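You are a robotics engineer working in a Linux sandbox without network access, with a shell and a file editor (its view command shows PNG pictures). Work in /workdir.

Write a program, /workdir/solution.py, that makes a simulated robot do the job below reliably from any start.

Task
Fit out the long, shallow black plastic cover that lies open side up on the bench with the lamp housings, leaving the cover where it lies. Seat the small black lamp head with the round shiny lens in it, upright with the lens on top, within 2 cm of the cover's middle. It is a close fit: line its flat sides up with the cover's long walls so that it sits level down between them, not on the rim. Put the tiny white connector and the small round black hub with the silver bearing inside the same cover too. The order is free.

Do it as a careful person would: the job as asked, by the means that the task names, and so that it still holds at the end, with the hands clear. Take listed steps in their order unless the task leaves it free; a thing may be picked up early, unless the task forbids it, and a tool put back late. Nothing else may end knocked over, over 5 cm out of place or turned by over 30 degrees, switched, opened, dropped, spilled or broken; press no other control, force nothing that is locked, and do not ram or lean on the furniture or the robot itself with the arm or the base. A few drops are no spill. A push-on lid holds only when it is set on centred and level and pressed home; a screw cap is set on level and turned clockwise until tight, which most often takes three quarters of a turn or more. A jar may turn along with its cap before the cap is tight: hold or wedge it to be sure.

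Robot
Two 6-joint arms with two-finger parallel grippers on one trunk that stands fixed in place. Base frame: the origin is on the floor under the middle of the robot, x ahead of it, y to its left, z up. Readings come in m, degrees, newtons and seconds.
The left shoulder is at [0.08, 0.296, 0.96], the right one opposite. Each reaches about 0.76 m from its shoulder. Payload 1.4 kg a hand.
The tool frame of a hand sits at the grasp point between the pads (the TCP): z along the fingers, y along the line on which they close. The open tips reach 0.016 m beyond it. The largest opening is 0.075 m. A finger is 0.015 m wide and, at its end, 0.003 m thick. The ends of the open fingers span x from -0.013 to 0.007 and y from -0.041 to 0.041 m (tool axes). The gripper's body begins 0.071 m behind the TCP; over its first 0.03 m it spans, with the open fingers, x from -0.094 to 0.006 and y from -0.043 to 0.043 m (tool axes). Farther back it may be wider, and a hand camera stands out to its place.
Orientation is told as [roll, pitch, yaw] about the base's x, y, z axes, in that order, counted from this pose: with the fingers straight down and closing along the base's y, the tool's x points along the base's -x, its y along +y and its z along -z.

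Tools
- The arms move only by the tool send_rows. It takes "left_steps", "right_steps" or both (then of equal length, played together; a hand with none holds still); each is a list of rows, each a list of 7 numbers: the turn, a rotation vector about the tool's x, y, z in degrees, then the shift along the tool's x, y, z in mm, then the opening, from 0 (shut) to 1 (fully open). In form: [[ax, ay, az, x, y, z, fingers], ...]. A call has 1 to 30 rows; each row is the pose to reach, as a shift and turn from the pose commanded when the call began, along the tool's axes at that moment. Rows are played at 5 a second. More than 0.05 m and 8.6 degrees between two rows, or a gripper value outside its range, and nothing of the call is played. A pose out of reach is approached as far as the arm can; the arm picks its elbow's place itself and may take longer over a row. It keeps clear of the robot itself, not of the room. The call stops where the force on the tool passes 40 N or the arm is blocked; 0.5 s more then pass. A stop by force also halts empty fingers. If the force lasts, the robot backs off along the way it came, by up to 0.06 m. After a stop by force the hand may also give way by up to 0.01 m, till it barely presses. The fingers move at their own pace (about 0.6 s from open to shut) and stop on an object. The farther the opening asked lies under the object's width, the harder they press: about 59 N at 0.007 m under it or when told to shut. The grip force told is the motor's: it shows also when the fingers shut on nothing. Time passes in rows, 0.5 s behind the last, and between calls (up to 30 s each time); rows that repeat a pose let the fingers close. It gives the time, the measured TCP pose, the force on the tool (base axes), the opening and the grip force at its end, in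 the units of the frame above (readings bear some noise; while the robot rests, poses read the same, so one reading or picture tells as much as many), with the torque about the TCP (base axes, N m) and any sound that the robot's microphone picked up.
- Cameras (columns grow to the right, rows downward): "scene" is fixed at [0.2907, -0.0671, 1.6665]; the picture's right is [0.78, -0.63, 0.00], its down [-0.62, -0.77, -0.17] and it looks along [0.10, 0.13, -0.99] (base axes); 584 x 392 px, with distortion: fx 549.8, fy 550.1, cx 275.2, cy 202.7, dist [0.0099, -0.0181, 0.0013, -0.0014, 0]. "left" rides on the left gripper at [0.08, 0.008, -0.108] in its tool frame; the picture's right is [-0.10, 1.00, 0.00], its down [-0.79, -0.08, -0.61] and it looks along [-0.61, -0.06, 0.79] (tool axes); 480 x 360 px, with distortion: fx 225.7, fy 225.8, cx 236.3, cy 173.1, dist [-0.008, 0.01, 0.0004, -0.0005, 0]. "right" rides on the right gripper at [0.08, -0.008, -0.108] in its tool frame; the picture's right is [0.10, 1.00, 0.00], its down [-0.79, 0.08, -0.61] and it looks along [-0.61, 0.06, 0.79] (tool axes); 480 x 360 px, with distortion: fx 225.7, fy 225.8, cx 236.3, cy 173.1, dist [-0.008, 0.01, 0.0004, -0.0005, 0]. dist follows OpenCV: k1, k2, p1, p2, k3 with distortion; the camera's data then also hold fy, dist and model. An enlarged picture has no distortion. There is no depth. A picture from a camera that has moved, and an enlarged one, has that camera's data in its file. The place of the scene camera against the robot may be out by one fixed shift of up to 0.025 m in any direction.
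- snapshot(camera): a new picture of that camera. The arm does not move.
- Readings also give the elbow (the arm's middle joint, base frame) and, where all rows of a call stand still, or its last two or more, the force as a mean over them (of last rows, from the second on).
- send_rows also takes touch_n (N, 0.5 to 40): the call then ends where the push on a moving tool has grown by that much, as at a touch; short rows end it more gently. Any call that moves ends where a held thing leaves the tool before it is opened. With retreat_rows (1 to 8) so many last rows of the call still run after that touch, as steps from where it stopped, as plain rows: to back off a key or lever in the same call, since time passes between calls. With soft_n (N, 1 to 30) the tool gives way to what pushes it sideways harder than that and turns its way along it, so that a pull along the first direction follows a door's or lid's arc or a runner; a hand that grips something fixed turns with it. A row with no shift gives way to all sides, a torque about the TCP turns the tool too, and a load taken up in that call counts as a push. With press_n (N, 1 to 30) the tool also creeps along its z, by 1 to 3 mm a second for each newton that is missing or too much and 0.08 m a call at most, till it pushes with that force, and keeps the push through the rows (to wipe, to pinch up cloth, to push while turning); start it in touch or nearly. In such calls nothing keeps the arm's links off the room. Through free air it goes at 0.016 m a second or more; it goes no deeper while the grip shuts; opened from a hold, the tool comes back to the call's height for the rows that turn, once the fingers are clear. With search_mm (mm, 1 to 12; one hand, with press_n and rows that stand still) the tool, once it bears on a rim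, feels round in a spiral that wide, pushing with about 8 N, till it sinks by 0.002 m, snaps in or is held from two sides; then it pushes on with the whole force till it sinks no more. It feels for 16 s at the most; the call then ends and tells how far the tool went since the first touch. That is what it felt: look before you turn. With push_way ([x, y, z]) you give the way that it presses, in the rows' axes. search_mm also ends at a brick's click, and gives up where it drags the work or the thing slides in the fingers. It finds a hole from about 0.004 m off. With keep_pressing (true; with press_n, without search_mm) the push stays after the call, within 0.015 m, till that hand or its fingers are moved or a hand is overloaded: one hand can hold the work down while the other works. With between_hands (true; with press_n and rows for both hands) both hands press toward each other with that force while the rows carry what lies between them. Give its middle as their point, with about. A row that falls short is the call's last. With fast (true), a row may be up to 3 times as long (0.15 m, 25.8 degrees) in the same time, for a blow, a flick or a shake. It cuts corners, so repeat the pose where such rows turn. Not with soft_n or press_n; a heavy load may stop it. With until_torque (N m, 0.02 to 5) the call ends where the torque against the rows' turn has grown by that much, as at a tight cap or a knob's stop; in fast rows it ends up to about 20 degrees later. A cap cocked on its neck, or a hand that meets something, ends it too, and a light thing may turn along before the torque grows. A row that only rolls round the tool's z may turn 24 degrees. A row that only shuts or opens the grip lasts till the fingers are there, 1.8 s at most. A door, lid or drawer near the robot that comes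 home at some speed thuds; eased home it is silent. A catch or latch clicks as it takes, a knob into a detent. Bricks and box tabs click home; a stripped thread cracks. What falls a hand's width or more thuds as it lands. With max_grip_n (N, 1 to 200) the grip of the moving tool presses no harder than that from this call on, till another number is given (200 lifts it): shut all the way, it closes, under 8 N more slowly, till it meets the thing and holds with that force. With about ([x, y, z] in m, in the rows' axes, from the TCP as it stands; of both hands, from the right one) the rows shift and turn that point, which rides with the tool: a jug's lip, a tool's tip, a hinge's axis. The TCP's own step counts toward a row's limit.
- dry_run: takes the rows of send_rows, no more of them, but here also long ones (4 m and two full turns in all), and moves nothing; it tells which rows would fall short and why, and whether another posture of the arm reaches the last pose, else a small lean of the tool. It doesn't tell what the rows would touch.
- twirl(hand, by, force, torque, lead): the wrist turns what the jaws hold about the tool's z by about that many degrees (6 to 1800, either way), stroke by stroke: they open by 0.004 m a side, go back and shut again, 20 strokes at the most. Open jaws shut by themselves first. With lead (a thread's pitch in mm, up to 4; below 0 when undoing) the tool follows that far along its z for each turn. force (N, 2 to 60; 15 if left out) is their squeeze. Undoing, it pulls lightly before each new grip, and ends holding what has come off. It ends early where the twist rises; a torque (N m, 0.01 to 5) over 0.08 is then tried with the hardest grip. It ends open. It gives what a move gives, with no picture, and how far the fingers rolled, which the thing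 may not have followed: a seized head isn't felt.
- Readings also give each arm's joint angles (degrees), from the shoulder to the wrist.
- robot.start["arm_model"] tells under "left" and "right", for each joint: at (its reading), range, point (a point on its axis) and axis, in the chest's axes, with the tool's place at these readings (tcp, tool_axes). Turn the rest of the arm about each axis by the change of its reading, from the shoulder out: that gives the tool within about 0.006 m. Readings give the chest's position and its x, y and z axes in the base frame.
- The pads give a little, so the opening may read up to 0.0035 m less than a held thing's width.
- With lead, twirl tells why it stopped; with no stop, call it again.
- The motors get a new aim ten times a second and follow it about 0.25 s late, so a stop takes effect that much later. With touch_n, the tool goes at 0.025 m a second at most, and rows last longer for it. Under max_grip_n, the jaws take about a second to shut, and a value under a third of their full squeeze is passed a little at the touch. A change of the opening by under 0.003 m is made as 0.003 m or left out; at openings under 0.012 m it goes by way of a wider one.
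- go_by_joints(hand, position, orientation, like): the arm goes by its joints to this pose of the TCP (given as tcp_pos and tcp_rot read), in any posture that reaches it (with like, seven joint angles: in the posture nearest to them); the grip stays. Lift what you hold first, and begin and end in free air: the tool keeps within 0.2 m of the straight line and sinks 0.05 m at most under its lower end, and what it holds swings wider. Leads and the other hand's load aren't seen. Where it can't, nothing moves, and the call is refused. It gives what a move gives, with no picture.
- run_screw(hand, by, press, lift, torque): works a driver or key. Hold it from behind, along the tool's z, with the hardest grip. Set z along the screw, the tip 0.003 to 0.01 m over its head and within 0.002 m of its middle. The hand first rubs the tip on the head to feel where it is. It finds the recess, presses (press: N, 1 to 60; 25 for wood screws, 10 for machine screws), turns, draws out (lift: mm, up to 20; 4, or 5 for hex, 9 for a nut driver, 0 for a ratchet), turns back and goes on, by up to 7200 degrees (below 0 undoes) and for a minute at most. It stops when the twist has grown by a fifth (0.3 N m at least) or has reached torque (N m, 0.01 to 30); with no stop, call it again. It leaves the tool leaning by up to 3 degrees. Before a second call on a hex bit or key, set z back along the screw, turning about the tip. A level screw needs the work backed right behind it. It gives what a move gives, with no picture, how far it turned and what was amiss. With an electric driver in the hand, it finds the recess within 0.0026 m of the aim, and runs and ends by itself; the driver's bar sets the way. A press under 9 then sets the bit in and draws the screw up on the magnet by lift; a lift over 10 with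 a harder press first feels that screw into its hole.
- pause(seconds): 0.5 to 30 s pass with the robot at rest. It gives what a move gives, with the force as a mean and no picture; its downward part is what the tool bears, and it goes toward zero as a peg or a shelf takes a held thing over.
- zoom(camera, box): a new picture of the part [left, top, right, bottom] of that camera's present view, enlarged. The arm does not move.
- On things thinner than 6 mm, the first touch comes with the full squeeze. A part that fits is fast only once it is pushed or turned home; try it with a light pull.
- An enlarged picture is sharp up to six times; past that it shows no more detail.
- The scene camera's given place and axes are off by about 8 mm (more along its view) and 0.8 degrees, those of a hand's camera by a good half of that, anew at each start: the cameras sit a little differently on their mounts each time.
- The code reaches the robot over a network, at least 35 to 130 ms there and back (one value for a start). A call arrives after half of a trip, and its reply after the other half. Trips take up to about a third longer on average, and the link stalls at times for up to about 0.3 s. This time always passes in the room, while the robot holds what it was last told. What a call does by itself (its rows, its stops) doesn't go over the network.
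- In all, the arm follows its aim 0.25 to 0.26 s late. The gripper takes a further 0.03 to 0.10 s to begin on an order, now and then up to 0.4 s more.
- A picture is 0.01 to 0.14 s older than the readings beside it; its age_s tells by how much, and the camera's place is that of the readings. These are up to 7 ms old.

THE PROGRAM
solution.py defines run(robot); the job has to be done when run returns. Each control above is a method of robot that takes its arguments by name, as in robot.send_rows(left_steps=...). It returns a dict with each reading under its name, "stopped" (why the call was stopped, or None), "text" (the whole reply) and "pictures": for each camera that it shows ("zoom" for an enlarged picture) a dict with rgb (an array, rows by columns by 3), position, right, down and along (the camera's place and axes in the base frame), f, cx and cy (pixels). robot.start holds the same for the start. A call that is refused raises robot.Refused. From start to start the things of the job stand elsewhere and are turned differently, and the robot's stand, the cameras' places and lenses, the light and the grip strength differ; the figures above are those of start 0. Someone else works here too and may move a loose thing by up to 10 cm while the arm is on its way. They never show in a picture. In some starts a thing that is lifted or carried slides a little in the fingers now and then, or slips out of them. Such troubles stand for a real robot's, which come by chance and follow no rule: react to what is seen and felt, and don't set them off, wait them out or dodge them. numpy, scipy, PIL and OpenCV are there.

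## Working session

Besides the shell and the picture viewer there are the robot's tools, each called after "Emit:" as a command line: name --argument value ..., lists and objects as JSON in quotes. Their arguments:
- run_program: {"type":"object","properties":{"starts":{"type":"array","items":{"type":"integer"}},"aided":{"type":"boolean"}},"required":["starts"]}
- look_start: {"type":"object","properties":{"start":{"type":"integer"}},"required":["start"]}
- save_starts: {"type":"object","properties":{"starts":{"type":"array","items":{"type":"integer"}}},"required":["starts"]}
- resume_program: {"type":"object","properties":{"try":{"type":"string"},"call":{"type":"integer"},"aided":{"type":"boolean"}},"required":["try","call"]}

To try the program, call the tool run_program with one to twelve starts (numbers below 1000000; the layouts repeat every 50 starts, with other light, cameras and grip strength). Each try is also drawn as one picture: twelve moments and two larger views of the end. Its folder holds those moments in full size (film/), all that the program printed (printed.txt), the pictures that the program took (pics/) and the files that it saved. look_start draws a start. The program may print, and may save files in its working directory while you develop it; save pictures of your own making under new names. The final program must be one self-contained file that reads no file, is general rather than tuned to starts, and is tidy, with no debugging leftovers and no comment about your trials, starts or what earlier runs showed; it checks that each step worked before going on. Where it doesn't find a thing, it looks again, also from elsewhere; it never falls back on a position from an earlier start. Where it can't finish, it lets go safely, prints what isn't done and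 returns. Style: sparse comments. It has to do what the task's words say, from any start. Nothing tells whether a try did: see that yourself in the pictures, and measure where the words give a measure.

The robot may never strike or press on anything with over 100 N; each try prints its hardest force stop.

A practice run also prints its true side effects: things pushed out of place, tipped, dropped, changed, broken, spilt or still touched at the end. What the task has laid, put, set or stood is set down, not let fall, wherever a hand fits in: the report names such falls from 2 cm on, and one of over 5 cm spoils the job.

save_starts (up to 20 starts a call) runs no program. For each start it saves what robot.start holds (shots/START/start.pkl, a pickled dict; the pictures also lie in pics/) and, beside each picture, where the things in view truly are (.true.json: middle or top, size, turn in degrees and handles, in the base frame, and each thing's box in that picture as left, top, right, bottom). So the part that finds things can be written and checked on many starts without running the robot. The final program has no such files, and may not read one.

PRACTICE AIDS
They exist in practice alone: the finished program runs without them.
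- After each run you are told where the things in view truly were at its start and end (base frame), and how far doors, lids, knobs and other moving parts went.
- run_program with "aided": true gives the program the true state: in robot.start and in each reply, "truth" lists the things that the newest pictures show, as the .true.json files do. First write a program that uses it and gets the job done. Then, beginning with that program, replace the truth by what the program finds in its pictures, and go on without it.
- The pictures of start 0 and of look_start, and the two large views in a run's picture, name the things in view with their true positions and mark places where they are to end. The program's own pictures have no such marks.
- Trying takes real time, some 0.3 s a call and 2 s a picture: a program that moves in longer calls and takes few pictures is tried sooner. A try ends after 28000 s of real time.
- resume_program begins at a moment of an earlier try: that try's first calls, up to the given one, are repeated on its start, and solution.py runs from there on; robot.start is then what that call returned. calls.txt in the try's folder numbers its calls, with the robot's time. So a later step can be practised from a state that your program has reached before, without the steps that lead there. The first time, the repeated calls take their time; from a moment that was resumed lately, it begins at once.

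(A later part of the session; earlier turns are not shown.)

```bash
cd /workdir && cat src/a_geometry.py src/b_shapes.py src/c_vision.py
```

```text
"""Seats the lamp head in the open cover and puts the hub and the connector in beside it.

The scene camera maps the bench and finds the parts. A hand camera finds its own true
pose in that map from the bench's speckle, and steers the hand by what it sees.
"""
from collections import namedtuple
from contextlib import contextmanager
from functools import cached_property

import cv2
import numpy as np
from scipy.spatial import ConvexHull
from scipy.spatial.transform import Rotation

MM = 0.001
DEG = np.pi / 180
BENCH = 0.75
FLOOR, RIB, RING, RIM = 3 * MM, 13 * MM, 17 * MM, 22 * MM
FULL_OPENING = 75 * MM
SIDE = {"left": 1, "right": -1}


class Setback(Exception):
    """A step did not go as planned: look again and plan anew."""


# ---------------------------------------------------------------- geometry

def pose(rotation=None, position=(0, 0, 0)):
    T = np.eye(4)
    if rotation is not None:
        T[:3, :3] = rotation
    T[:3, 3] = position
    return T


def turn(vector):
    return Rotation.from_rotvec(vector).as_matrix()


def turn_between(A, B):
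    """Rotation vector from pose A to pose B, in base axes."""
    return Rotation.from_matrix(B[:3, :3] @ A[:3, :3].T).as_rotvec()


def inverse(T):
    return np.linalg.inv(T)


def apply(T, points):
    return np.asarray(points) @ T[:3, :3].T + T[:3, 3]


def shifted(T, shift):
    return pose(T[:3, :3], T[:3, 3] + shift)


def raised(T, height):
    return shifted(T, (0, 0, height))


def nudged(T, twists):
    """T turned about its own origin and shifted by each twist (turn, shift), in base axes."""
    twists = np.asarray(twists)
    out = np.tile(np.eye(4), twists.shape[:-1] + (1, 1))
    out[..., :3, :3] = turn(twists[..., :3]) @ T[:3, :3]
    out[..., :3, 3] = T[:3, 3] + twists[..., 3:]
    return out


def between(A, B, share):
    return nudged(A, share * np.r_[turn_between(A, B), B[:3, 3] - A[:3, 3]])


def upright(x, y, yaw, z=BENCH):
    return pose(turn([0, 0, yaw]), (x, y, z))


def yaw_of(T):
    return np.arctan2(T[1, 0] - T[0, 1], T[0, 0] + T[1, 1])


def tilt_of(T):
    return np.arccos(np.clip(T[2, 2], -1, 1))


def wrapped(angle, period=2 * np.pi):
    return (angle + period / 2) % period - period / 2


def distance(A, B):
    return np.linalg.norm(A[:3, 3] - B[:3, 3])


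def first(pair):
    return pair[0]


def second(pair):
    return pair[1]


def skew(v):
    return np.cross(np.eye(3), v)


def spread(tilt=0.0, yaw=0.0, across=0.0, height=0.0):
    """Covariance of a twist, from standard deviations in degrees and mm."""
    return np.diag(np.square([tilt * DEG, tilt * DEG, yaw * DEG, across * MM, across * MM, height * MM]))


def recentred(cov, arm):
    """The same uncertainty told about a point that lies `arm` away."""
    A = np.eye(6)
    A[3:, :3] = -skew(arm)
    return A @ cov @ A.T


FINGERS_DOWN = np.diag([-1.0, 1.0, -1.0])


def tool_pose(position, heading, lean, roll=0.0):
    """The fingers point down, leaning by `lean` toward `heading`, and close across that."""
    return pose(Rotation.from_euler("xyz", [roll, -lean, heading]).as_matrix() @ FINGERS_DOWN, position)


def angles_of(T):
    return Rotation.from_matrix(T[:3, :3] @ FINGERS_DOWN).as_euler("xyz")


# ---------------------------------------------------------------- arm kinematics

SHOULDER_OFFSET, UPPER_ARM, FOREARM, WRIST = 0.02, 0.264, 0.2522, 0.074
TCP_FROM_WRIST = np.array([0.044, 0.0, 0.1663])


def arm_base(hand):
    return np.array([0.06, 0.3 * SIDE[hand], 0.96])


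def joints_for(hand, T):
    """Azimuth, shoulder, elbow, wrist pitch, swing and roll for a tool pose, and the arm's span."""
    wrist = T[:3, 3] - T[:3, :3] @ TCP_FROM_WRIST - arm_base(hand)
    azimuth = np.arctan2(wrist[1], wrist[0])
    local = turn([0, 0, -azimuth]) @ T[:3, :3] @ FINGERS_DOWN
    pitch, swing, roll = Rotation.from_matrix(local).as_euler("YXZ")
    out = np.hypot(wrist[0], wrist[1]) - SHOULDER_OFFSET + WRIST * np.sin(pitch)
    up = wrist[2] + WRIST * np.cos(pitch)
    span = np.hypot(out, up)
    at_shoulder = np.arccos(np.clip((UPPER_ARM**2 + span**2 - FOREARM**2) / (2 * UPPER_ARM * span), -1, 1))
    at_elbow = np.arccos(np.clip((UPPER_ARM**2 + FOREARM**2 - span**2) / (2 * UPPER_ARM * FOREARM), -1, 1))
    shoulder, elbow = np.arctan2(up, out) + at_shoulder, np.pi - at_elbow
    return np.array([azimuth, shoulder, elbow, pitch + shoulder - elbow, swing, roll]), span


def pose_for(hand, joints):
    azimuth, shoulder, elbow, bend, swing, roll = joints
    pitch = bend - shoulder + elbow
    out = UPPER_ARM * np.cos(shoulder) + FOREARM * np.cos(shoulder - elbow) - WRIST * np.sin(pitch)
    up = UPPER_ARM * np.sin(shoulder) + FOREARM * np.sin(shoulder - elbow) - WRIST * np.cos(pitch)
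    about = turn([0, 0, azimuth])
    R = about @ Rotation.from_euler("YXZ", [pitch, swing, roll]).as_matrix() @ FINGERS_DOWN
    return pose(R, arm_base(hand) + about @ [out + SHOULDER_OFFSET, 0, up] + R @ TCP_FROM_WRIST)


def strain(hand, T):
    """0 for an easy posture, 1 at the edge of what the arm does well, more beyond it."""
    (_, _, elbow, bend, swing, roll), span = joints_for(hand, T)
    return max(0.0, (span - 0.46) / 0.04, (elbow / DEG - 135) / 18, (bend / DEG + 4) / 12,
               (abs(swing) / DEG - 35) / 30, (abs(roll) / DEG - 60) / 48)


# ---------------------------------------------------------------- shapes (in mm)

def circle(radius, x=0.0, n=16):
    a = np.arange(n) * 2 * np.pi / n
    return np.c_[x + radius * np.cos(a), radius * np.sin(a)]


def oblong(half_x, half_y, corner=0.0, n=2, x=0.0):
    """A rectangle whose corners are cut (n = 2) or rounded (n > 2)."""
    quarters = enumerate([(1, 1), (-1, 1), (-1, -1), (1, -1)])
    return np.array([(x + sx * (half_x - corner) + corner * np.cos(a), sy * (half_y - corner) + corner * np.sin(a))
                     for k, (sx, sy) in quarters for a in (k + np.linspace(0, 1, n)) * np.pi / 2])


def at_height(outline, z):
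    return np.c_[outline, np.full(len(outline), z)]


# An edge's sign is 1 where its inside is lighter, -1 where it is darker. It counts only
# while the cosine between its normal and the way to the camera is in the range `seen`.
Edge = namedtuple("Edge", "start end sign normal seen", defaults=(0, (0, 0, 0), (-1, 1)))


def loop(outline, z, sign=0, seen=(-2, 2)):
    points = at_height(outline, z)
    return [Edge(a, b, sign, (0, 0, 1), seen) for a, b in zip(points, np.roll(points, -1, 0))]


def contours(outline, low, high):
    """The upright edges of a regular prism, which count only where they are its silhouette."""
    corners = zip(at_height(outline, low), at_height(outline, high))
    sides = np.roll(outline, -1, 0) - outline
    sides /= np.linalg.norm(sides, axis=1, keepdims=True)
    normals, limit = at_height(np.roll(sides, 1, 0) - sides, 0), np.sin(np.pi / len(outline))
    return [Edge(a, b, 0, n / np.linalg.norm(n), (-limit, limit)) for (a, b), n in zip(corners, normals)]


def prism(outline, low, high):
    return np.r_[at_height(outline, low), at_height(outline, high)]


class Shape:
    """Edges to match in a picture, and convex solids that hide what lies behind them."""

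    def __init__(self, edges, solids, piece=14, white=False):
        self.white = white
        cut = []
        for edge in edges:
            length = np.linalg.norm(edge.end - edge.start)
            if length > 0.5:
                points = np.linspace(edge.start, edge.end, max(1, round(length / piece)) + 1) * MM
                cut += [((p, q), *edge[2:]) for p, q in zip(points, points[1:])]
        self.edges, self.signs, self.normals, self.seen = (np.array([part[k] for part in cut]) for k in range(4))
        self.solids = [points * MM for points in solids]
        self.faces = [np.unique(ConvexHull(points).equations.round(6), axis=0) for points in self.solids]

    def hides(self, T, points, eye):
        points, eye = apply(inverse(T), points), apply(inverse(T), eye)
        rays = (eye - points) / np.linalg.norm(eye - points, axis=1, keepdims=True)
        hidden = np.zeros(len(points), bool)
        for faces in self.faces:
            rate = rays @ faces[:, :3].T + 1e-12
            meet = -(points @ faces[:, :3].T + faces[:, 3] + 0.2 * MM) / rate
            hidden |= np.where(rate < 0, meet, 0).max(1) < np.where(rate > 0, meet, np.inf).min(1)
        return hidden


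FROM_ABOVE = (0.3, 2)


def cover_shape():
    outer, inner = oblong(100, 35, 21, 4), oblong(97, 32, 18, 4)
    ring, post, rib = circle(20, 60), circle(4.8, -70, 8), oblong(50, 1, x=-15)
    edges = (loop(outer, 21.3) + loop(oblong(97.5, 32.5, 18.5, 4), 21.7, -1) + loop(ring, 17, 1)
             + loop(circle(16, 60), 17, -1) + loop(post, 18, 1) + loop(rib, 13, 1))
    walls = [prism(np.array([outer[k], outer[k - 1], inner[k - 1], inner[k]]), 0, 20.5) for k in range(len(outer))]
    return Shape(edges, walls + [prism(ring, 0, 17), prism(post, 0, 18)])


def lamp_shape():
    body, ends, bezel = oblong(27.9, 27.9, 4.9), oblong(23, 23), circle(25, n=20)
    edges = (loop(ends, 0) + loop(body, 5) + contours(body, 5, 45) * 2 + loop(body, 45) + loop(bezel, 56)
             + contours(bezel, 50, 56) + loop(circle(20.6, n=20), 51.5, 1, FROM_ABOVE))
    return Shape(edges, [np.r_[prism(body, 5, 45), prism(ends, 0, 50)]])


def hub_shape():
    flange, body, bearing = circle(20), circle(15.3), circle(11)
    sides = contours(flange, 0, 7.5) + contours(body, 7.5, 22) + contours(bearing, 22, 28.7)
    edges = (loop(flange, 0, -1) + loop(flange, 7.5) + loop(body, 22) + loop(bearing, 28.7)
             + (sides + loop(bearing, 28.7, 1, FROM_ABOVE)) * 2)
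    return Shape(edges, [prism(flange, 0, 7.5), prism(body, 0, 22), prism(bearing, 0, 28.7)])


def connector_shape():
    return Shape([], [prism(oblong(8.5, 6), 0, 6)])


def hand_shape(opening):
    edges, solids = [], []
    for side in (-1, 1):
        def point(thickness, z, x=6.0):
            return np.array([x, side * (opening / MM / 2 + thickness), z])
        outline = [point(0.3, -14), point(0, 15.5), point(1.8, 15.5), point(6.2, -10.8), point(23.2, -52.8)]
        edges += [Edge(a, b) for a, b in zip(outline, outline[1:])] + [Edge(outline[1], outline[2])] * 3
        solids.append(np.array(outline + [point(0, -53), point(0, 15.5, -3), point(0, -53, -75), point(23, -53, -75)]))
    return Shape(edges, solids + [prism(oblong(50, opening / MM / 2 + 30, x=-44), -100, -53)], piece=9)


SHAPES = {"cover": cover_shape(), "lamp": lamp_shape(), "hub": hub_shape(), "connector": connector_shape()}
CONNECTOR_ON_SIDE = prism(oblong(8.5, 3), 0, 12) * MM


# ---------------------------------------------------------------- pictures

def blurred(image, sigma):
    return cv2.GaussianBlur(image, (0, 0), sigma)


def disc(radius):
    return cv2.getStructuringElement(cv2.MORPH_ELLIPSE, (2 * int(radius) + 1,) * 2)


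class View:
    """A picture without distortion, and the pose of the camera that took it."""

    def __init__(self, rgb, f, centre, T, times=1):
        self.rgb, self.f, self.centre, self.T = rgb.astype(np.float32), f, np.asarray(centre), T
        self.size, self.times = rgb.shape[1::-1], times
        self.light = np.log(self.rgb @ np.full(3, 1 / 3, np.float32) + 8)
        self.doubt = spread()
        self.slopes = {}

    @classmethod
    def of(cls, picture):
        axes = Rotation.from_matrix(np.c_[picture["right"], picture["down"], picture["along"]]).as_matrix()
        rgb, f, cx, cy = picture["rgb"], picture["f"], picture["cx"] - 0.5, picture["cy"] - 0.5
        if "dist" in picture:
            lens, ideal = (np.array([[f, 0, cx], [0, fy, cy], [0, 0, 1]]) for fy in (picture.get("fy", f), f))
            maps = cv2.initUndistortRectifyMap(lens, np.array(picture["dist"], float), None, ideal,
                                               rgb.shape[1::-1], cv2.CV_32FC1)
            rgb = cv2.remap(rgb, *maps, cv2.INTER_CUBIC, borderMode=cv2.BORDER_REPLICATE)
        return cls(rgb, f, (cx, cy), pose(axes, picture["position"]))

    @property
    def eye(self):
        return self.T[:3, 3]

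    def project(self, points):
        local = apply(inverse(self.T), points)
        return local[..., :2] / np.maximum(local[..., 2:], 0.01) * self.f + self.centre

    def shows(self, points, margin=2):
        pixels = self.project(points)
        return np.all((pixels > margin) & (pixels < np.subtract(self.size, 1 + margin)), axis=-1)

    def rays(self, pixels):
        return np.insert((pixels - self.centre) / self.f, 2, 1, axis=-1) @ self.T[:3, :3].T

    def on_level(self, pixels, z):
        rays = self.rays(pixels)
        return self.eye + rays * (z - self.eye[2]) / np.minimum(rays[..., 2:], -1e-3)

    def homography(self, z):
        """From (x, y) on the level plane at height z to pixels."""
        back = inverse(self.T)[:3]
        lens = np.array([[self.f, 0, self.centre[0]], [0, self.f, self.centre[1]], [0, 0, 1]])
        return lens @ np.c_[back[:, 0], back[:, 1], back[:, 2] * z + back[:, 3]]

    @cached_property
    def whiteness(self):
        """Like the light, but less for what is yellowish, such as the bench's wood."""
        red, _, blue = cv2.split(np.log(self.rgb + 8))
        return blue - 2.5 * np.maximum(red - blue, 0)

    def slope(self, sigma, white):
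        sigma = 0.7 * 1.5 ** int(np.clip(round(np.log(sigma / 0.7) / np.log(1.5)), 0, 6))
        if (sigma, white) not in self.slopes:
            soft = blurred(self.whiteness if white else self.light, sigma)
            parts = [cv2.Sobel(soft, -1, *order, scale=sigma / 8) for order in ((1, 0), (0, 1))]
            self.slopes[sigma, white] = cv2.merge(parts)
        return self.slopes[sigma, white]

    def silhouette(self, shape, T):
        mask = np.zeros(self.size[::-1], np.uint8)
        for solid in shape.solids:
            cv2.fillConvexPoly(mask, cv2.convexHull(self.project(apply(T, solid)).round().astype(np.int32)), 1)
        return mask


def tints(rgb):
    """How much more blue than yellow, and more green than red, a colour is."""
    red, green, blue = cv2.split(np.log(rgb + 8))
    return blue - (red + green) / 2, green - red


def zoom(robot, camera, box):
    return View.of(robot.zoom(camera=camera, box=[int(v) for v in box])["pictures"]["zoom"])


def close_up(robot, camera, view, shape, T, margin):
    """An enlarged picture of a thing that `view` shows, or the view itself if there is no gain."""
    pixels = view.project(apply(T, np.concatenate(shape.solids)))
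    pad = margin * view.f / distance(view.T, T)
    ends = np.array([pixels.min(0) - pad, pixels.max(0) + pad]) / view.times
    size = np.array(view.size) / view.times
    half = np.maximum((ends[1] - ends[0]) / size, 1 / 6).max() * size / 2
    if half[0] > 0.48 * size[0]:
        return view
    middle = np.clip(ends.mean(0), half, size - half)
    near = zoom(robot, camera, [*(middle - half), *(middle + half)])
    near.T, near.doubt = view.T, view.doubt
    return near


def stitched(whole, tiles, times):
    """One sharp picture from enlarged parts, each brought to the exposure of the whole."""
    size, f, centre = np.multiply(whole.size, times), whole.f * times, (whole.centre + 0.5) * times - 0.5
    coarse = cv2.resize(whole.rgb, size)
    total, weight = coarse * 1e-3, np.full(size[::-1], 1e-3, np.float32)
    for tile in tiles:
        scale = f / tile.f
        corner = centre - scale * tile.centre
        low = np.maximum(corner, 0).astype(int)
        high = np.minimum(corner + scale * np.array(tile.size), size).astype(int)
        region = np.s_[low[1]:high[1], low[0]:high[0]]
        inset = cv2.distanceTransform(np.pad(np.ones(np.subtract(tile.size[::-1], 4), np.uint8), 2), cv2.DIST_L2, 3)
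        part, share = (cv2.warpAffine(image, np.c_[scale * np.eye(2), corner - low], high - low)
                       for image in (tile.rgb, inset))
        usable = (share > 2) & (part[..., 1] < 200) & (coarse[region][..., 1] < 200)
        gain = (coarse[region][..., 1][usable].sum() + 1) / (part[..., 1][usable].sum() + 1)
        burnt = part.max(2, keepdims=True) > 245
        total[region] += np.where(burnt, np.maximum(part * gain, coarse[region]), part * gain) * share[..., None]
        weight[region] += share
    return View(total / weight[..., None], f, centre, whole.T, times)


def mosaic(robot, camera, times):
    whole = View.of(robot.snapshot(camera=camera)["pictures"][camera])
    size = np.array(whole.size)
    part = size * 1.07 / times
    corners = [(size - part) * (i, j) / (times - 1) for j in range(times) for i in range(times)]
    return stitched(whole, [zoom(robot, camera, [*corner, *(corner + part)]) for corner in corners], times)


class Raster:
    """A top-down grid over the space in front of the robot."""

    def __init__(self, cell):
        self.cell, self.origin = cell, np.array([0.16, -0.5])
        self.size = (round(0.8 / cell), round(1.2 / cell))
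        self.to_metres = np.array([[cell, 0, self.origin[0]], [0, cell, self.origin[1]], [0, 0, 1]])

    def index(self, points):
        return (np.asarray(points)[..., :2] - self.origin) / self.cell

    def position(self, index):
        return self.origin + np.asarray(index) * self.cell

    def read(self, image, points):
        index = np.clip(self.index(points).round().astype(int), 0, np.subtract(self.size, 1))
        return image[index[..., 1], index[..., 0]]

    def rectify(self, view, image, z, outside=None):
        border = {"borderMode": cv2.BORDER_REPLICATE} if outside is None else {"borderValue": outside}
        return cv2.warpPerspective(image, view.homography(z) @ self.to_metres, self.size,
                                   flags=cv2.INTER_LINEAR | cv2.WARP_INVERSE_MAP, **border)

    def smooth(self, view, image, z):
        pixels_per_cell = self.cell * view.f / (view.eye[2] - z)
        return self.rectify(view, blurred(image, max(0.5, 0.4 * pixels_per_cell)), z)

    def seen(self, view, z):
        return self.project(view, np.ones(view.size[::-1], np.uint8), z)

    def project(self, view, mask, z):
        """The cells at height z that fall on a picture's mask."""
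        u, v = np.arange(view.size[0]), np.arange(view.size[1])[:, None]
        right, down, along = view.T[2, :3]
        falling = (u - view.centre[0]) * right + (v - view.centre[1]) * down + view.f * along < -0.1 * view.f
        return self.rectify(view, (mask & falling).astype(np.uint8), z, outside=0) > 0

    def outline(self, T, outline):
        mask = np.zeros(self.size[::-1], np.uint8)
        corners = self.index(apply(T, at_height(outline, 0) * MM))
        return cv2.fillConvexPoly(mask, corners.round().astype(np.int32), 1) > 0


FINE, COARSE = Raster(0.8 * MM), Raster(2 * MM)


# ---------------------------------------------------------------- matching shapes

def light_outline(view, corners, T):
    """The edges of a convex white thing as this view sees them: its silhouette."""
    order = cv2.convexHull(view.project(apply(T, corners)).astype(np.float32), clockwise=True, returnPoints=False)
    points = corners[order.ravel()] / MM
    return Shape([Edge(a, b, 1) for a, b in zip(points, np.roll(points, -1, 0))], [], piece=3, white=True)


def visible_edges(view, shape, T, others=()):
    middles = apply(T, shape.edges.mean(1))
    rays, along = apply(inverse(T), view.eye) - shape.edges.mean(1), shape.edges[:, 1] - shape.edges[:, 0]
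    facing = np.sum(rays * shape.normals, 1) * np.linalg.norm(along, axis=1) / np.linalg.norm(np.cross(rays, along), axis=1)
    visible = view.shows(middles, 5) & (shape.seen[:, 0] <= facing) & (facing <= shape.seen[:, 1])
    for other, where in [(shape, T), *others]:
        visible &= ~other.hides(where, middles, view.eye)
    return visible


def edge_scores(view, shape, visible, poses, blur):
    """For each pose, how clearly the picture shows the shape's edges there (up to 1)."""
    edges, signs = shape.edges[visible], shape.signs[visible]
    local = (inverse(view.T) @ poses)[:, :3].astype(np.float32)
    x, y, z = (local @ np.insert(edges.reshape(-1, 3), 3, 1, axis=1).T.astype(np.float32)).transpose(1, 0, 2)
    u, v = x / z * float(view.f) + float(view.centre[0]), y / z * float(view.f) + float(view.centre[1])
    run_u, run_v = u[:, 1::2] - u[:, ::2], v[:, 1::2] - v[:, ::2]
    slope = view.slope(blur * view.f / np.linalg.norm(poses[0, :3, 3] - view.eye), shape.white)
    found = sum(cv2.remap(slope, u[:, ::2] + share * run_u, v[:, ::2] + share * run_v, cv2.INTER_LINEAR)
                for share in (0.1, 0.3, 0.5, 0.7, 0.9)) / 5
    lengths = np.hypot(run_u, run_v) + 1e-6
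    across = (found[..., 0] * run_v - found[..., 1] * run_u) / lengths
    contrast = np.where(signs == 0, np.abs(across), across * signs)
    return (contrast / (np.abs(contrast) + (0.15 if shape.white else 0.04))) @ lengths[0] / (lengths[0].sum() + 1e-9)


def search(score, T, cov, trust=150):
    """The likeliest pose near T and its score, by sampling that narrows down from the covariance."""
    random = np.random.default_rng(0)
    values, axes = np.linalg.eigh(cov)
    basis = (axes * np.sqrt(np.abs(values)))[:, values > 1e-10]
    best, scatter = np.zeros(basis.shape[1]), np.eye(basis.shape[1]) * 1.5
    for count, blur in [(300, 1.5), (150, 1.5), (150, 1.0), (100, 1.0), (80, 1.0), (80, 0.7)] + [(60, 0.7)] * 4:
        trials = np.r_[[best], random.multivariate_normal(best, scatter, count * len(best))]
        scores = score(nudged(T, trials @ basis.T), blur * MM)
        order = np.argsort(0.5 * np.square(trials).sum(1) - trust * scores)
        best, elite = trials[order[0]], trials[order[:6 * len(best)]]
        scatter = (elite - best).T @ (elite - best) / len(elite) + 0.05 * scatter
    return nudged(T, basis @ best), scores[order[0]]


def match(view, shape, T, cov, others):
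    visible = visible_edges(view, shape, T, others)
    if visible.sum() < 10:
        return T, 0.0
    return search(lambda poses, blur: edge_scores(view, shape, visible, poses, blur), T, cov)


def fit(view, name, T, cov, others=()):
    """The thing's pose in the view, and its score; 0 where too little of it shows."""
    if name != "connector":
        return match(view, SHAPES[name], T, cov, others)
    flat = match(view, light_outline(view, SHAPES[name].solids[0], T), T, cov, others)
    if flat[1] > 0.6:
        return flat
    T, score = match(view, light_outline(view, CONNECTOR_ON_SIDE, T), T, cov, others)
    return max(flat, (T, score - 0.05), key=second)


# ---------------------------------------------------------------- finding things

def peaks(image, count, radius):
    image = image.astype(np.float32)
    for _ in range(count):
        _, value, _, where = cv2.minMaxLoc(image)
        if value <= 0:
            return
        yield where
        cv2.circle(image, where, int(radius), 0, -1)


def mean_over(image, mask):
    return cv2.filter2D(image, -1, mask.astype(np.float32) / mask.sum())


def light_discs(view, z, radius, area):
    """Places where a light disc of that radius lies in a dark ring."""
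    x, y = np.mgrid[-16:17, -16:17] * COARSE.cell
    r, angle = np.hypot(x, y), np.arctan2(x, y)
    light = COARSE.smooth(view, view.light, z)
    sectors = [abs(wrapped(angle - k * np.pi / 2)) < np.pi / 4 for k in range(4)]
    steps = [mean_over(light, sector & (r < radius - MM) & (r > radius / 3))
             - mean_over(light, sector & (abs(r - radius - 4 * MM) < 2 * MM)) for sector in sectors]
    return [COARSE.position(p) for p in peaks((np.mean(steps, 0) + np.min(steps, 0)) * area, 3, 10)]


def white_specks(view, area):
    """Places where a white thing about a centimetre wide lies on something darker."""
    white = cv2.morphologyEx(FINE.smooth(view, np.exp(view.whiteness), BENCH + 5 * MM), cv2.MORPH_CLOSE, disc(2))
    small, large = (cv2.morphologyEx(white, cv2.MORPH_OPEN, disc(radius)) for radius in (4, 11))
    standing_out = blurred(cv2.resize(small - large, COARSE.size, interpolation=cv2.INTER_AREA), 2)
    return [COARSE.position(p) for p in peaks(standing_out * area, 3, 8)]


def bluish_oblongs(view, half_x, half_y, area, band=12 * MM):
    """Places and turns at which an oblong is bluer than a band on each of its sides."""
    blueness = tints(COARSE.smooth(view, view.rgb, BENCH + 15 * MM))[0]
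    image = blurred(np.clip(blueness - np.median(blueness[area]), 0, 0.1), 1)[::2, ::2]
    cell = 2 * COARSE.cell
    reach = int(np.hypot(half_x + band, half_y + band) / cell)
    y, x = np.mgrid[-reach:reach + 1, -reach:reach + 1] * cell
    yaws, scores = np.arange(48) * np.pi / 48, []
    for yaw in yaws:
        u, v = x * np.cos(yaw) + y * np.sin(yaw), y * np.cos(yaw) - x * np.sin(yaw)
        inside = (abs(u) < half_x) & (abs(v) < half_y)
        around = (abs(u) < half_x + band) & (abs(v) < half_y + band) & ~inside
        sides = np.array([mean_over(image, around & side) for side in (u > half_x, u < -half_x, v > half_y, v < -half_y)])
        scores.append(mean_over(image, inside) - (sides.mean(0) + sides.max(0)) / 2)
    best = np.argmax(scores, 0)
    return [(COARSE.position(2 * np.array(p)), yaws[best[p[1], p[0]]])
            for p in peaks(np.max(scores, 0) * area[::2, ::2], 3, half_y / cell)]


def guesses(view, name, area):
    """Rough poses at which the thing may lie."""
    if name == "cover":
        return [upright(*xy, yaw + flip) for xy, yaw in bluish_oblongs(view, 99 * MM, 35 * MM, area) for flip in (0, np.pi)]
    if name == "connector":
        return [upright(*xy, yaw * DEG) for xy in white_specks(view, area) for yaw in range(0, 180, 30)]
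    if name == "hub":
        return [upright(*xy, 0) for xy in light_discs(view, BENCH + 29 * MM, 11 * MM, area)]
    return [upright(*xy, yaw * DEG) for xy in light_discs(view, BENCH + 52 * MM, 20.6 * MM, area) for yaw in (0, 30, 60)]
```

```bash
cd /workdir && cat src/d_bench.py src/e_arm.py
```

```text
# ---------------------------------------------------------------- the bench

def grown(mask, radius):
    return cv2.dilate(mask.astype(np.uint8), disc(radius)) > 0


def shrunk(mask, radius):
    return ~grown(~mask, radius)


def blobs(mask):
    """The connected parts of a mask, largest first."""
    count, labels, stats, _ = cv2.connectedComponentsWithStats(mask.astype(np.uint8), connectivity=4)
    return [labels == k + 1 for k in np.argsort(-stats[1:, cv2.CC_STAT_AREA])[:min(count - 1, 8)]]


def hull(mask):
    points = cv2.findNonZero(mask.astype(np.uint8))
    return cv2.fillConvexPoly(np.zeros(mask.shape, np.uint8), cv2.convexHull(points), 1) > 0


def gaps_to(mask):
    return cv2.distanceTransform((~mask).astype(np.uint8), cv2.DIST_L2, 5).clip(0, 500) * COARSE.cell


def borders(light, seen, middle):
    """The mat's longest straight border and the two square to it: the cells inside each, and its length."""
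    cells = np.stack(np.meshgrid(*map(np.arange, COARSE.size)), -1) - middle
    slope = np.dstack(np.gradient(blurred(light, 1))[::-1])
    steep = seen & (np.linalg.norm(slope, axis=2) > 0.07)
    points, rising = cells[steep], slope[steep] / np.linalg.norm(slope[steep], axis=1, keepdims=True)
    normals, offsets = circle(1, n=720), np.arange(20, 300)
    votes = np.array([np.histogram(points[rising @ normal > 0.95] @ normal, offsets)[0] for normal in normals])
    lengths = votes.max(1)
    ways = [max((lengths.argmax() + quarter + np.arange(-3, 4)) % 720, key=lengths.take) for quarter in (0, 180, -180)]
    return [(cells @ normals[k] < offsets[votes[k].argmax()], lengths[k] * COARSE.cell) for k in ways]


class Bench:
    """The mat as the scene camera shows it: its extent, its speckle and what stands on it."""

    def __init__(self, view):
        light = FINE.smooth(view, view.light, BENCH)
        self.speckle = light - blurred(light, 16)
        grain = cv2.resize(np.abs(blurred(light, 1.3) - blurred(light, 5)), COARSE.size, interpolation=cv2.INTER_AREA)
        grainy = cv2.medianBlur((grain > 0.012).astype(np.uint8), 13) > 0
        self.seen = shrunk(COARSE.seen(view, BENCH), 1)
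        colour = blurred(COARSE.smooth(view, view.rgb, BENCH), 1.2)
        channels = [*tints(colour), np.log(colour.mean(2) + 8)]
        dark = channels[2] < np.percentile(channels[2][self.seen & grainy], 60)
        blue, green, light = (c - np.median(c[self.seen & grainy & dark]) for c in channels)
        plain = (abs(blue) < 0.1) & (abs(green) < 0.07) & (light < 0.8) & self.seen
        mats = blobs(shrunk(plain & grainy, 5))
        if not mats:
            raise Setback("the bench's mat is not in view")
        lines = borders(np.minimum(light, 1.2), self.seen, np.argwhere(mats[0]).mean(0)[::-1])
        surely, likely = (np.all([inside | (length < least) for inside, length in lines], 0) for least in (0.22, 0.06))
        self.mat = hull(grown(mats[0] & surely, 7) & plain) & surely
        cardboard = grown(shrunk((green < -0.22) & self.seen, 4), 18)
        self.outskirts = grown(self.mat, 70) & grown(likely, 15) & ~cardboard
        self.coloured = grown(shrunk(((abs(blue) > 0.2) | (abs(green) > 0.15)) & self.mat & self.seen, 2), 3)
        self.usable = self.mat & self.seen

    def leave_out(self, mask):
        self.usable = shrunk(self.mat & self.seen & ~self.coloured & ~mask, 1)

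    def render(self, view):
        """The speckle as this view should show it, and where that is known."""
        big = np.array([[3, 0, 1], [0, 3, 1], [0, 0, 1]]) @ view.homography(BENCH)
        picture = cv2.warpPerspective(self.speckle, big @ FINE.to_metres, (3 * view.size[0], 3 * view.size[1]))
        known = cv2.warpPerspective(self.usable.astype(np.uint8), view.homography(BENCH) @ COARSE.to_metres, view.size)
        pixels = np.stack(np.meshgrid(*map(np.arange, view.size)), -1)
        steep = (pixels - view.centre) @ view.T[2, :2] / view.f + view.T[2, 2] < -0.2
        return cv2.resize(picture, view.size, interpolation=cv2.INTER_AREA), (known > 0) & steep


def detail(image, mask):
    weight = mask.astype(np.float32)
    fine, broad = (blurred(image * weight, sigma) / (blurred(weight, sigma) + 1e-3) for sigma in (1.0, 5.0))
    return (fine - broad) * weight


def matched_patches(view, bench, hidden, reach, half=14):
    """Points of the mat, and the pixels at which the view shows them."""
    expected, known = bench.render(view)
    known &= ~hidden
    expected, picture = detail(expected, known), detail(view.light, known if reach < 12 else ~hidden)
    picture = np.pad(picture, reach)
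    filled = cv2.blur(known.astype(np.float32), (2 * half + 1,) * 2)[half:-half:10, half:-half:10] > 0.7
    spots = np.argwhere(filled) * 10 + half
    here, there = [], []
    for y, x in spots[::1 + len(spots) // 200]:
        window = picture[y - half:y + half + 1 + 2 * reach, x - half:x + half + 1 + 2 * reach]
        match = cv2.matchTemplate(window, expected[y - half:y + half + 1, x - half:x + half + 1], cv2.TM_CCOEFF_NORMED)
        _, top, _, (i, j) = cv2.minMaxLoc(match)
        if top > 0.55 and 0 < min(i, j) and max(i, j) < 2 * reach:
            before, after = match[[j, j - 1], [i - 1, i]], match[[j, j + 1], [i + 1, i]]
            here.append((x, y))
            there.append(np.array([x + i, y + j]) - reach + (before - after) / (2 * (before + after - 2 * top) - 1e-9))
    return view.on_level(np.reshape(here, (-1, 2)), BENCH), np.reshape(there, (-1, 2))


def locate(view, bench, hidden):
    """Corrects the view's pose and doubt by the mat's speckle. Tells whether that worked."""
    prior, doubt, twist = view.T, view.doubt, np.zeros(6)
    stiffness, random = np.linalg.inv(doubt), np.random.default_rng(0)
    unsure = np.sqrt(doubt[:3, :3].trace() + doubt[3:, 3:].trace() / 0.2**2) * view.f
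    for reach in ((50, 16, 6, 4) if unsure > 16 else (26, 8, 4) if unsure > 6 else (11, 4)):
        points, pixels = matched_patches(view, bench, hidden, reach)
        if len(points) < 12:
            break
        noise = max(1.0, reach / 14)
        now = view.project(points)
        moved = [apply(inverse(T), points) for T in nudged(prior, twist + 1e-5 * np.eye(6))]
        slopes = np.stack([p[:, :2] / p[:, 2:] * view.f + view.centre - now for p in moved], -1) / 1e-5
        wanted = pixels - now + slopes @ twist

        def solve(chosen, noise=noise, slopes=slopes, wanted=wanted):
            J, r = slopes[chosen].reshape(-1, 6) / noise, wanted[chosen].ravel() / noise
            cov = np.linalg.inv(J.T @ J + stiffness)
            x = cov @ J.T @ r
            return x, cov, np.linalg.norm(slopes @ x - wanted, axis=1) < 1.5 * noise

        agree = max((solve(random.choice(len(points), 4))[2] for _ in range(150 if reach > 6 else 20)), key=np.sum)
        for _ in range(3):
            twist, cov, agree = solve(agree)
        if agree.sum() < max(12, 0.25 * len(points)):
            break
        view.T = nudged(prior, twist)
    else:
        view.doubt = cov + spread(tilt=0.15, yaw=0.15, across=0.3, height=0.3)
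        return True
    view.T = prior
    return False


class Housings:
    """Where the tall dark-blue lamp housings stand, or may stand unseen behind one."""

    def __init__(self):
        self.blue, self.clear = (np.zeros(COARSE.size[::-1], bool) for _ in range(2))

    @property
    def mask(self):
        mask = self.blue & ~self.clear
        return mask & grown(shrunk(mask, 9), 15)

    def add(self, view, bench, hidden):
        size = np.array(view.size) // view.times
        blueness = blurred(tints(cv2.resize(view.rgb, size, interpolation=cv2.INTER_AREA))[0], 1.2)
        on_mat = COARSE.seen(view, BENCH) & bench.usable
        blueness -= np.median(COARSE.rectify(view, cv2.resize(blueness, view.size), BENCH)[on_mat]) if on_mat.any() else 0
        free = ~cv2.resize(hidden.astype(np.uint8), size).astype(bool)
        shapes = np.zeros(size[::-1], bool)
        for blob in blobs(shrunk((blueness > 0.14) & free, 2)):
            if (blueness[blob] > 0.22).sum() > 100:
                shapes |= hull(grown(blob, 3))
        shapes = cv2.resize(shapes.astype(np.uint8), view.size) > 0
        self.blue |= COARSE.project(view, shapes, BENCH + 5 * MM)
        self.clear |= shrunk(COARSE.project(view, ~shapes & ~hidden, BENCH + 5 * MM), 2)


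# ---------------------------------------------------------------- the arms

BRISK, SLOW, GENTLE = 28 * MM, 14 * MM, 5 * MM
# The height of the fingertips on a part, its width, the range of openings that is a sound grip on it,
# the opening before it is taken, how much wider the jaws go to let go of it, and their force.
Grip = namedtuple("Grip", "tips width sound opening release force")
GRIPS = {"lamp": Grip(26 * MM, 56 * MM, (52 * MM, 59 * MM), 75 * MM, 12 * MM, 40),
         "hub": Grip(12 * MM, 31 * MM, (28 * MM, 41 * MM), 52 * MM, 13 * MM, 30),
         "connector": Grip(0.0, 12 * MM, (4 * MM, 19 * MM), 24 * MM, 8 * MM, 10)}


def steps_along(path, pace, angle=6 * DEG):
    for A, B in zip(path, path[1:]):
        count = int(max(distance(A, B) / pace, np.linalg.norm(turn_between(A, B)) / angle)) + 1
        yield from (between(A, B, k / count) for k in range(1, count + 1))


class Arm:
    """Moves one hand to poses in the bench's map, whatever its motors read."""

    def __init__(self, robot, hand):
        self.robot, self.hand = robot, hand
        self.take_reading(robot.start)
        self.command = self.read
        self.mount = self.mount_as_read = inverse(self.read) @ View.of(robot.start["pictures"][hand]).T
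        self.twist, self.offset = np.eye(3), np.zeros(3)
        self.doubt = spread(tilt=3.5, yaw=3.5, across=14, height=12)
        # Each joint's command must lead by its sag, and by its friction in the way that it moves.
        self.sag, self.way = np.zeros(6), np.zeros(6)
        self.friction = np.array([0.2, 0.8, 0.35, 0.18, 0.18, 0.18]) * DEG
        self.jaws = 1.0
        self.load = self.grip = None

    def take_reading(self, reply):
        roll, pitch, yaw = np.radians(reply[self.hand + "_tcp_rot"])
        self.read = tool_pose(reply[self.hand + "_tcp_pos"], yaw, -pitch, roll)
        self.opening = reply[self.hand + "_opening"]

    @property
    def pose(self):
        return pose(self.read[:3, :3] @ self.twist, self.read[:3, 3] + self.offset)

    def as_read(self, T):
        return pose(T[:3, :3] @ self.twist.T, T[:3, 3] - self.offset)

    def joints(self, T):
        return joints_for(self.hand, T)[0]

    def strain(self, T):
        return strain(self.hand, self.as_read(T))

    def station(self, azimuth, heading=0.0, lean=25 * DEG):
        """A pose high above everything on the bench."""
        position = arm_base(self.hand) + [0.3 * np.cos(azimuth), 0.3 * np.sin(azimuth), 0.06]
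        return tool_pose(position, azimuth + heading, lean)

    def azimuth_of(self, T):
        x, y, _ = T[:3, 3] - arm_base(self.hand)
        return np.arctan2(y, x)

    def send(self, commands, **options):
        for first in range(0, len(commands), 30):
            batch = commands[first:first + 30]
            moves = [inverse(self.command) @ T for T in batch]
            rows = [[*Rotation.from_matrix(M[:3, :3]).as_rotvec(degrees=True).tolist(), *(M[:3, 3] / MM).tolist(),
                     float(self.jaws)] for M in moves]
            before = self.read
            reply = self.robot.send_rows(**{self.hand + "_steps": rows}, **options)
            self.take_reading(reply)
            way, angle = distance(before, self.read) / MM, np.linalg.norm(turn_between(before, self.read)) / DEG
            slip, drift = 0.2 + way / 200 + angle / 40, 1 + way / 30 + angle / 15
            self.doubt = self.doubt + spread(tilt=slip, yaw=slip, across=drift, height=0.7 * drift)
            self.command = self.read if reply["stopped"] else batch[-1]
            self.check_grip()
            if reply["stopped"]:
                raise Setback(f"the {self.hand} arm stopped: {reply['stopped']}")

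    def check_grip(self):
        if self.load and self.opening < 0.6 * GRIPS[self.load].sound[0]:
            lost, self.load = self.load, None
            raise Setback(f"the {lost} is not in the hand")

    def follow(self, path, pace=SLOW, free=True):
        """Runs through the poses. Moves in free air also teach the joints' sag and friction."""
        start = anchor = self.joints(self.read)
        lead, commands = self.joints(self.command) - start, [self.command]
        for T in steps_along([self.read] + [self.as_read(T) for T in path], pace):
            q = self.joints(T)
            moving = abs(q - anchor) > 0.08 * DEG
            self.way, anchor = np.where(moving, np.sign(q - anchor), self.way), np.where(moving, q, anchor)
            lead = np.where(moving, self.sag + self.way * self.friction, lead)
            commands.append(pose_for(self.hand, q + lead))
        self.send(list(steps_along(commands, 48 * MM, 8 * DEG)) + commands[-1:])
        if free:
            short = np.clip(q - self.joints(self.read), -0.8 * DEG, 0.8 * DEG) * (abs(anchor - start) > 0.5 * DEG)
            self.sag += 0.4 * short
            self.friction[:2] = np.clip(self.friction + 0.15 * self.way * short, 0.1 * DEG, 1.2 * DEG)[:2]

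    def trim(self, point, shift):
        """Moves a point of the hand a little sideways by the wrist alone, which sticks least."""
        q = self.joints(self.command)
        here, *there = (apply(pose_for(self.hand, q + 1e-3 * dq), point)[:2] for dq in [0, *np.eye(6)[3:5]])
        step = np.r_[0, 0, 0, np.linalg.solve(np.transpose(there - here) / 1e-3, shift[:2]), 0]
        way = np.where(abs(step) > 0.1 * DEG, np.sign(step), self.way)
        self.send([pose_for(self.hand, q + step + (way - self.way) * self.friction)] * 2)
        self.way = way

    def relax(self):
        """Stops pressing on whatever the hand touches, without moving."""
        self.way = np.zeros(6)
        self.send([pose_for(self.hand, self.joints(self.read) + self.sag)] * 2)

    def set_jaws(self, opening, **options):
        self.jaws = np.clip(opening / FULL_OPENING, 0, 1)
        self.send([self.command] * 5, **options)

    def swing_to(self, azimuth):
        here = self.azimuth_of(self.pose)
        count = int(abs(azimuth - here) / (15 * DEG)) + 2
        self.follow([self.station(a) for a in np.linspace(here, azimuth, count)], BRISK)

    def park(self):
        """From a pose that is clear of the things, out of the scene camera's way."""
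        aside = SIDE[self.hand] * 45 * DEG
        self.swing_to(aside)
        self.command = self.as_read(self.station(aside))
        reply = self.robot.go_by_joints(hand=self.hand, position=self.command[:3, 3].tolist(),
                                        orientation=np.degrees(angles_of(self.command)).tolist())
        self.take_reading(reply)

    def calibrate(self):
        """Finds how the camera sits on the hand from how it sees the fingers."""
        shots = []
        for opening in (0.0, FULL_OPENING / 2, FULL_OPENING):
            self.set_jaws(opening)
            view, shape = zoom(self.robot, self.hand, [125, 115, 355, 287]), hand_shape(self.opening)
            view.T = self.mount
            shots.append((view, shape, view.shows(shape.edges.mean(1), 5)))
        hand, score = search(lambda poses, blur: np.mean([edge_scores(*shot, poses, blur) for shot in shots], 0),
                             pose(), spread(tilt=0.2, yaw=0.2, across=4.5, height=4.5), trust=300)
        self.mount = inverse(hand) @ self.mount
        return score

    def in_the_way(self):
        parts = [(hand_shape(self.opening), self.pose)]
        return parts + [(SHAPES[self.load], self.pose @ self.grip)] if self.load else parts

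    def hidden_in(self, view, things=()):
        """The pixels of a hand picture that show the hand, its load or one of the things."""
        return grown(sum(view.silhouette(*part) for part in [*self.in_the_way(), *things]) > 0, 5)

    def look(self, bench, things):
        """A hand picture with its true pose; that pose also corrects the hand's own."""
        for _ in range(4):
            view = View.of(self.robot.snapshot(camera=self.hand)["pictures"][self.hand])
            if distance(view.T, self.read @ self.mount_as_read) < 2.5 * MM:
                break
            self.take_reading(self.robot.pause(seconds=1))
        view.T = self.pose @ self.mount
        arm = view.eye - self.pose[:3, 3]
        view.doubt = recentred(self.doubt, arm)
        if locate(view, bench, self.hidden_in(view, things)):
            self.correct(view.T @ inverse(self.mount))
            self.doubt = recentred(view.doubt, -arm)
        return view

    def correct(self, T):
        self.twist, self.offset = self.read[:3, :3].T @ T[:3, :3], T[:3, 3] - self.read[:3, 3]
```

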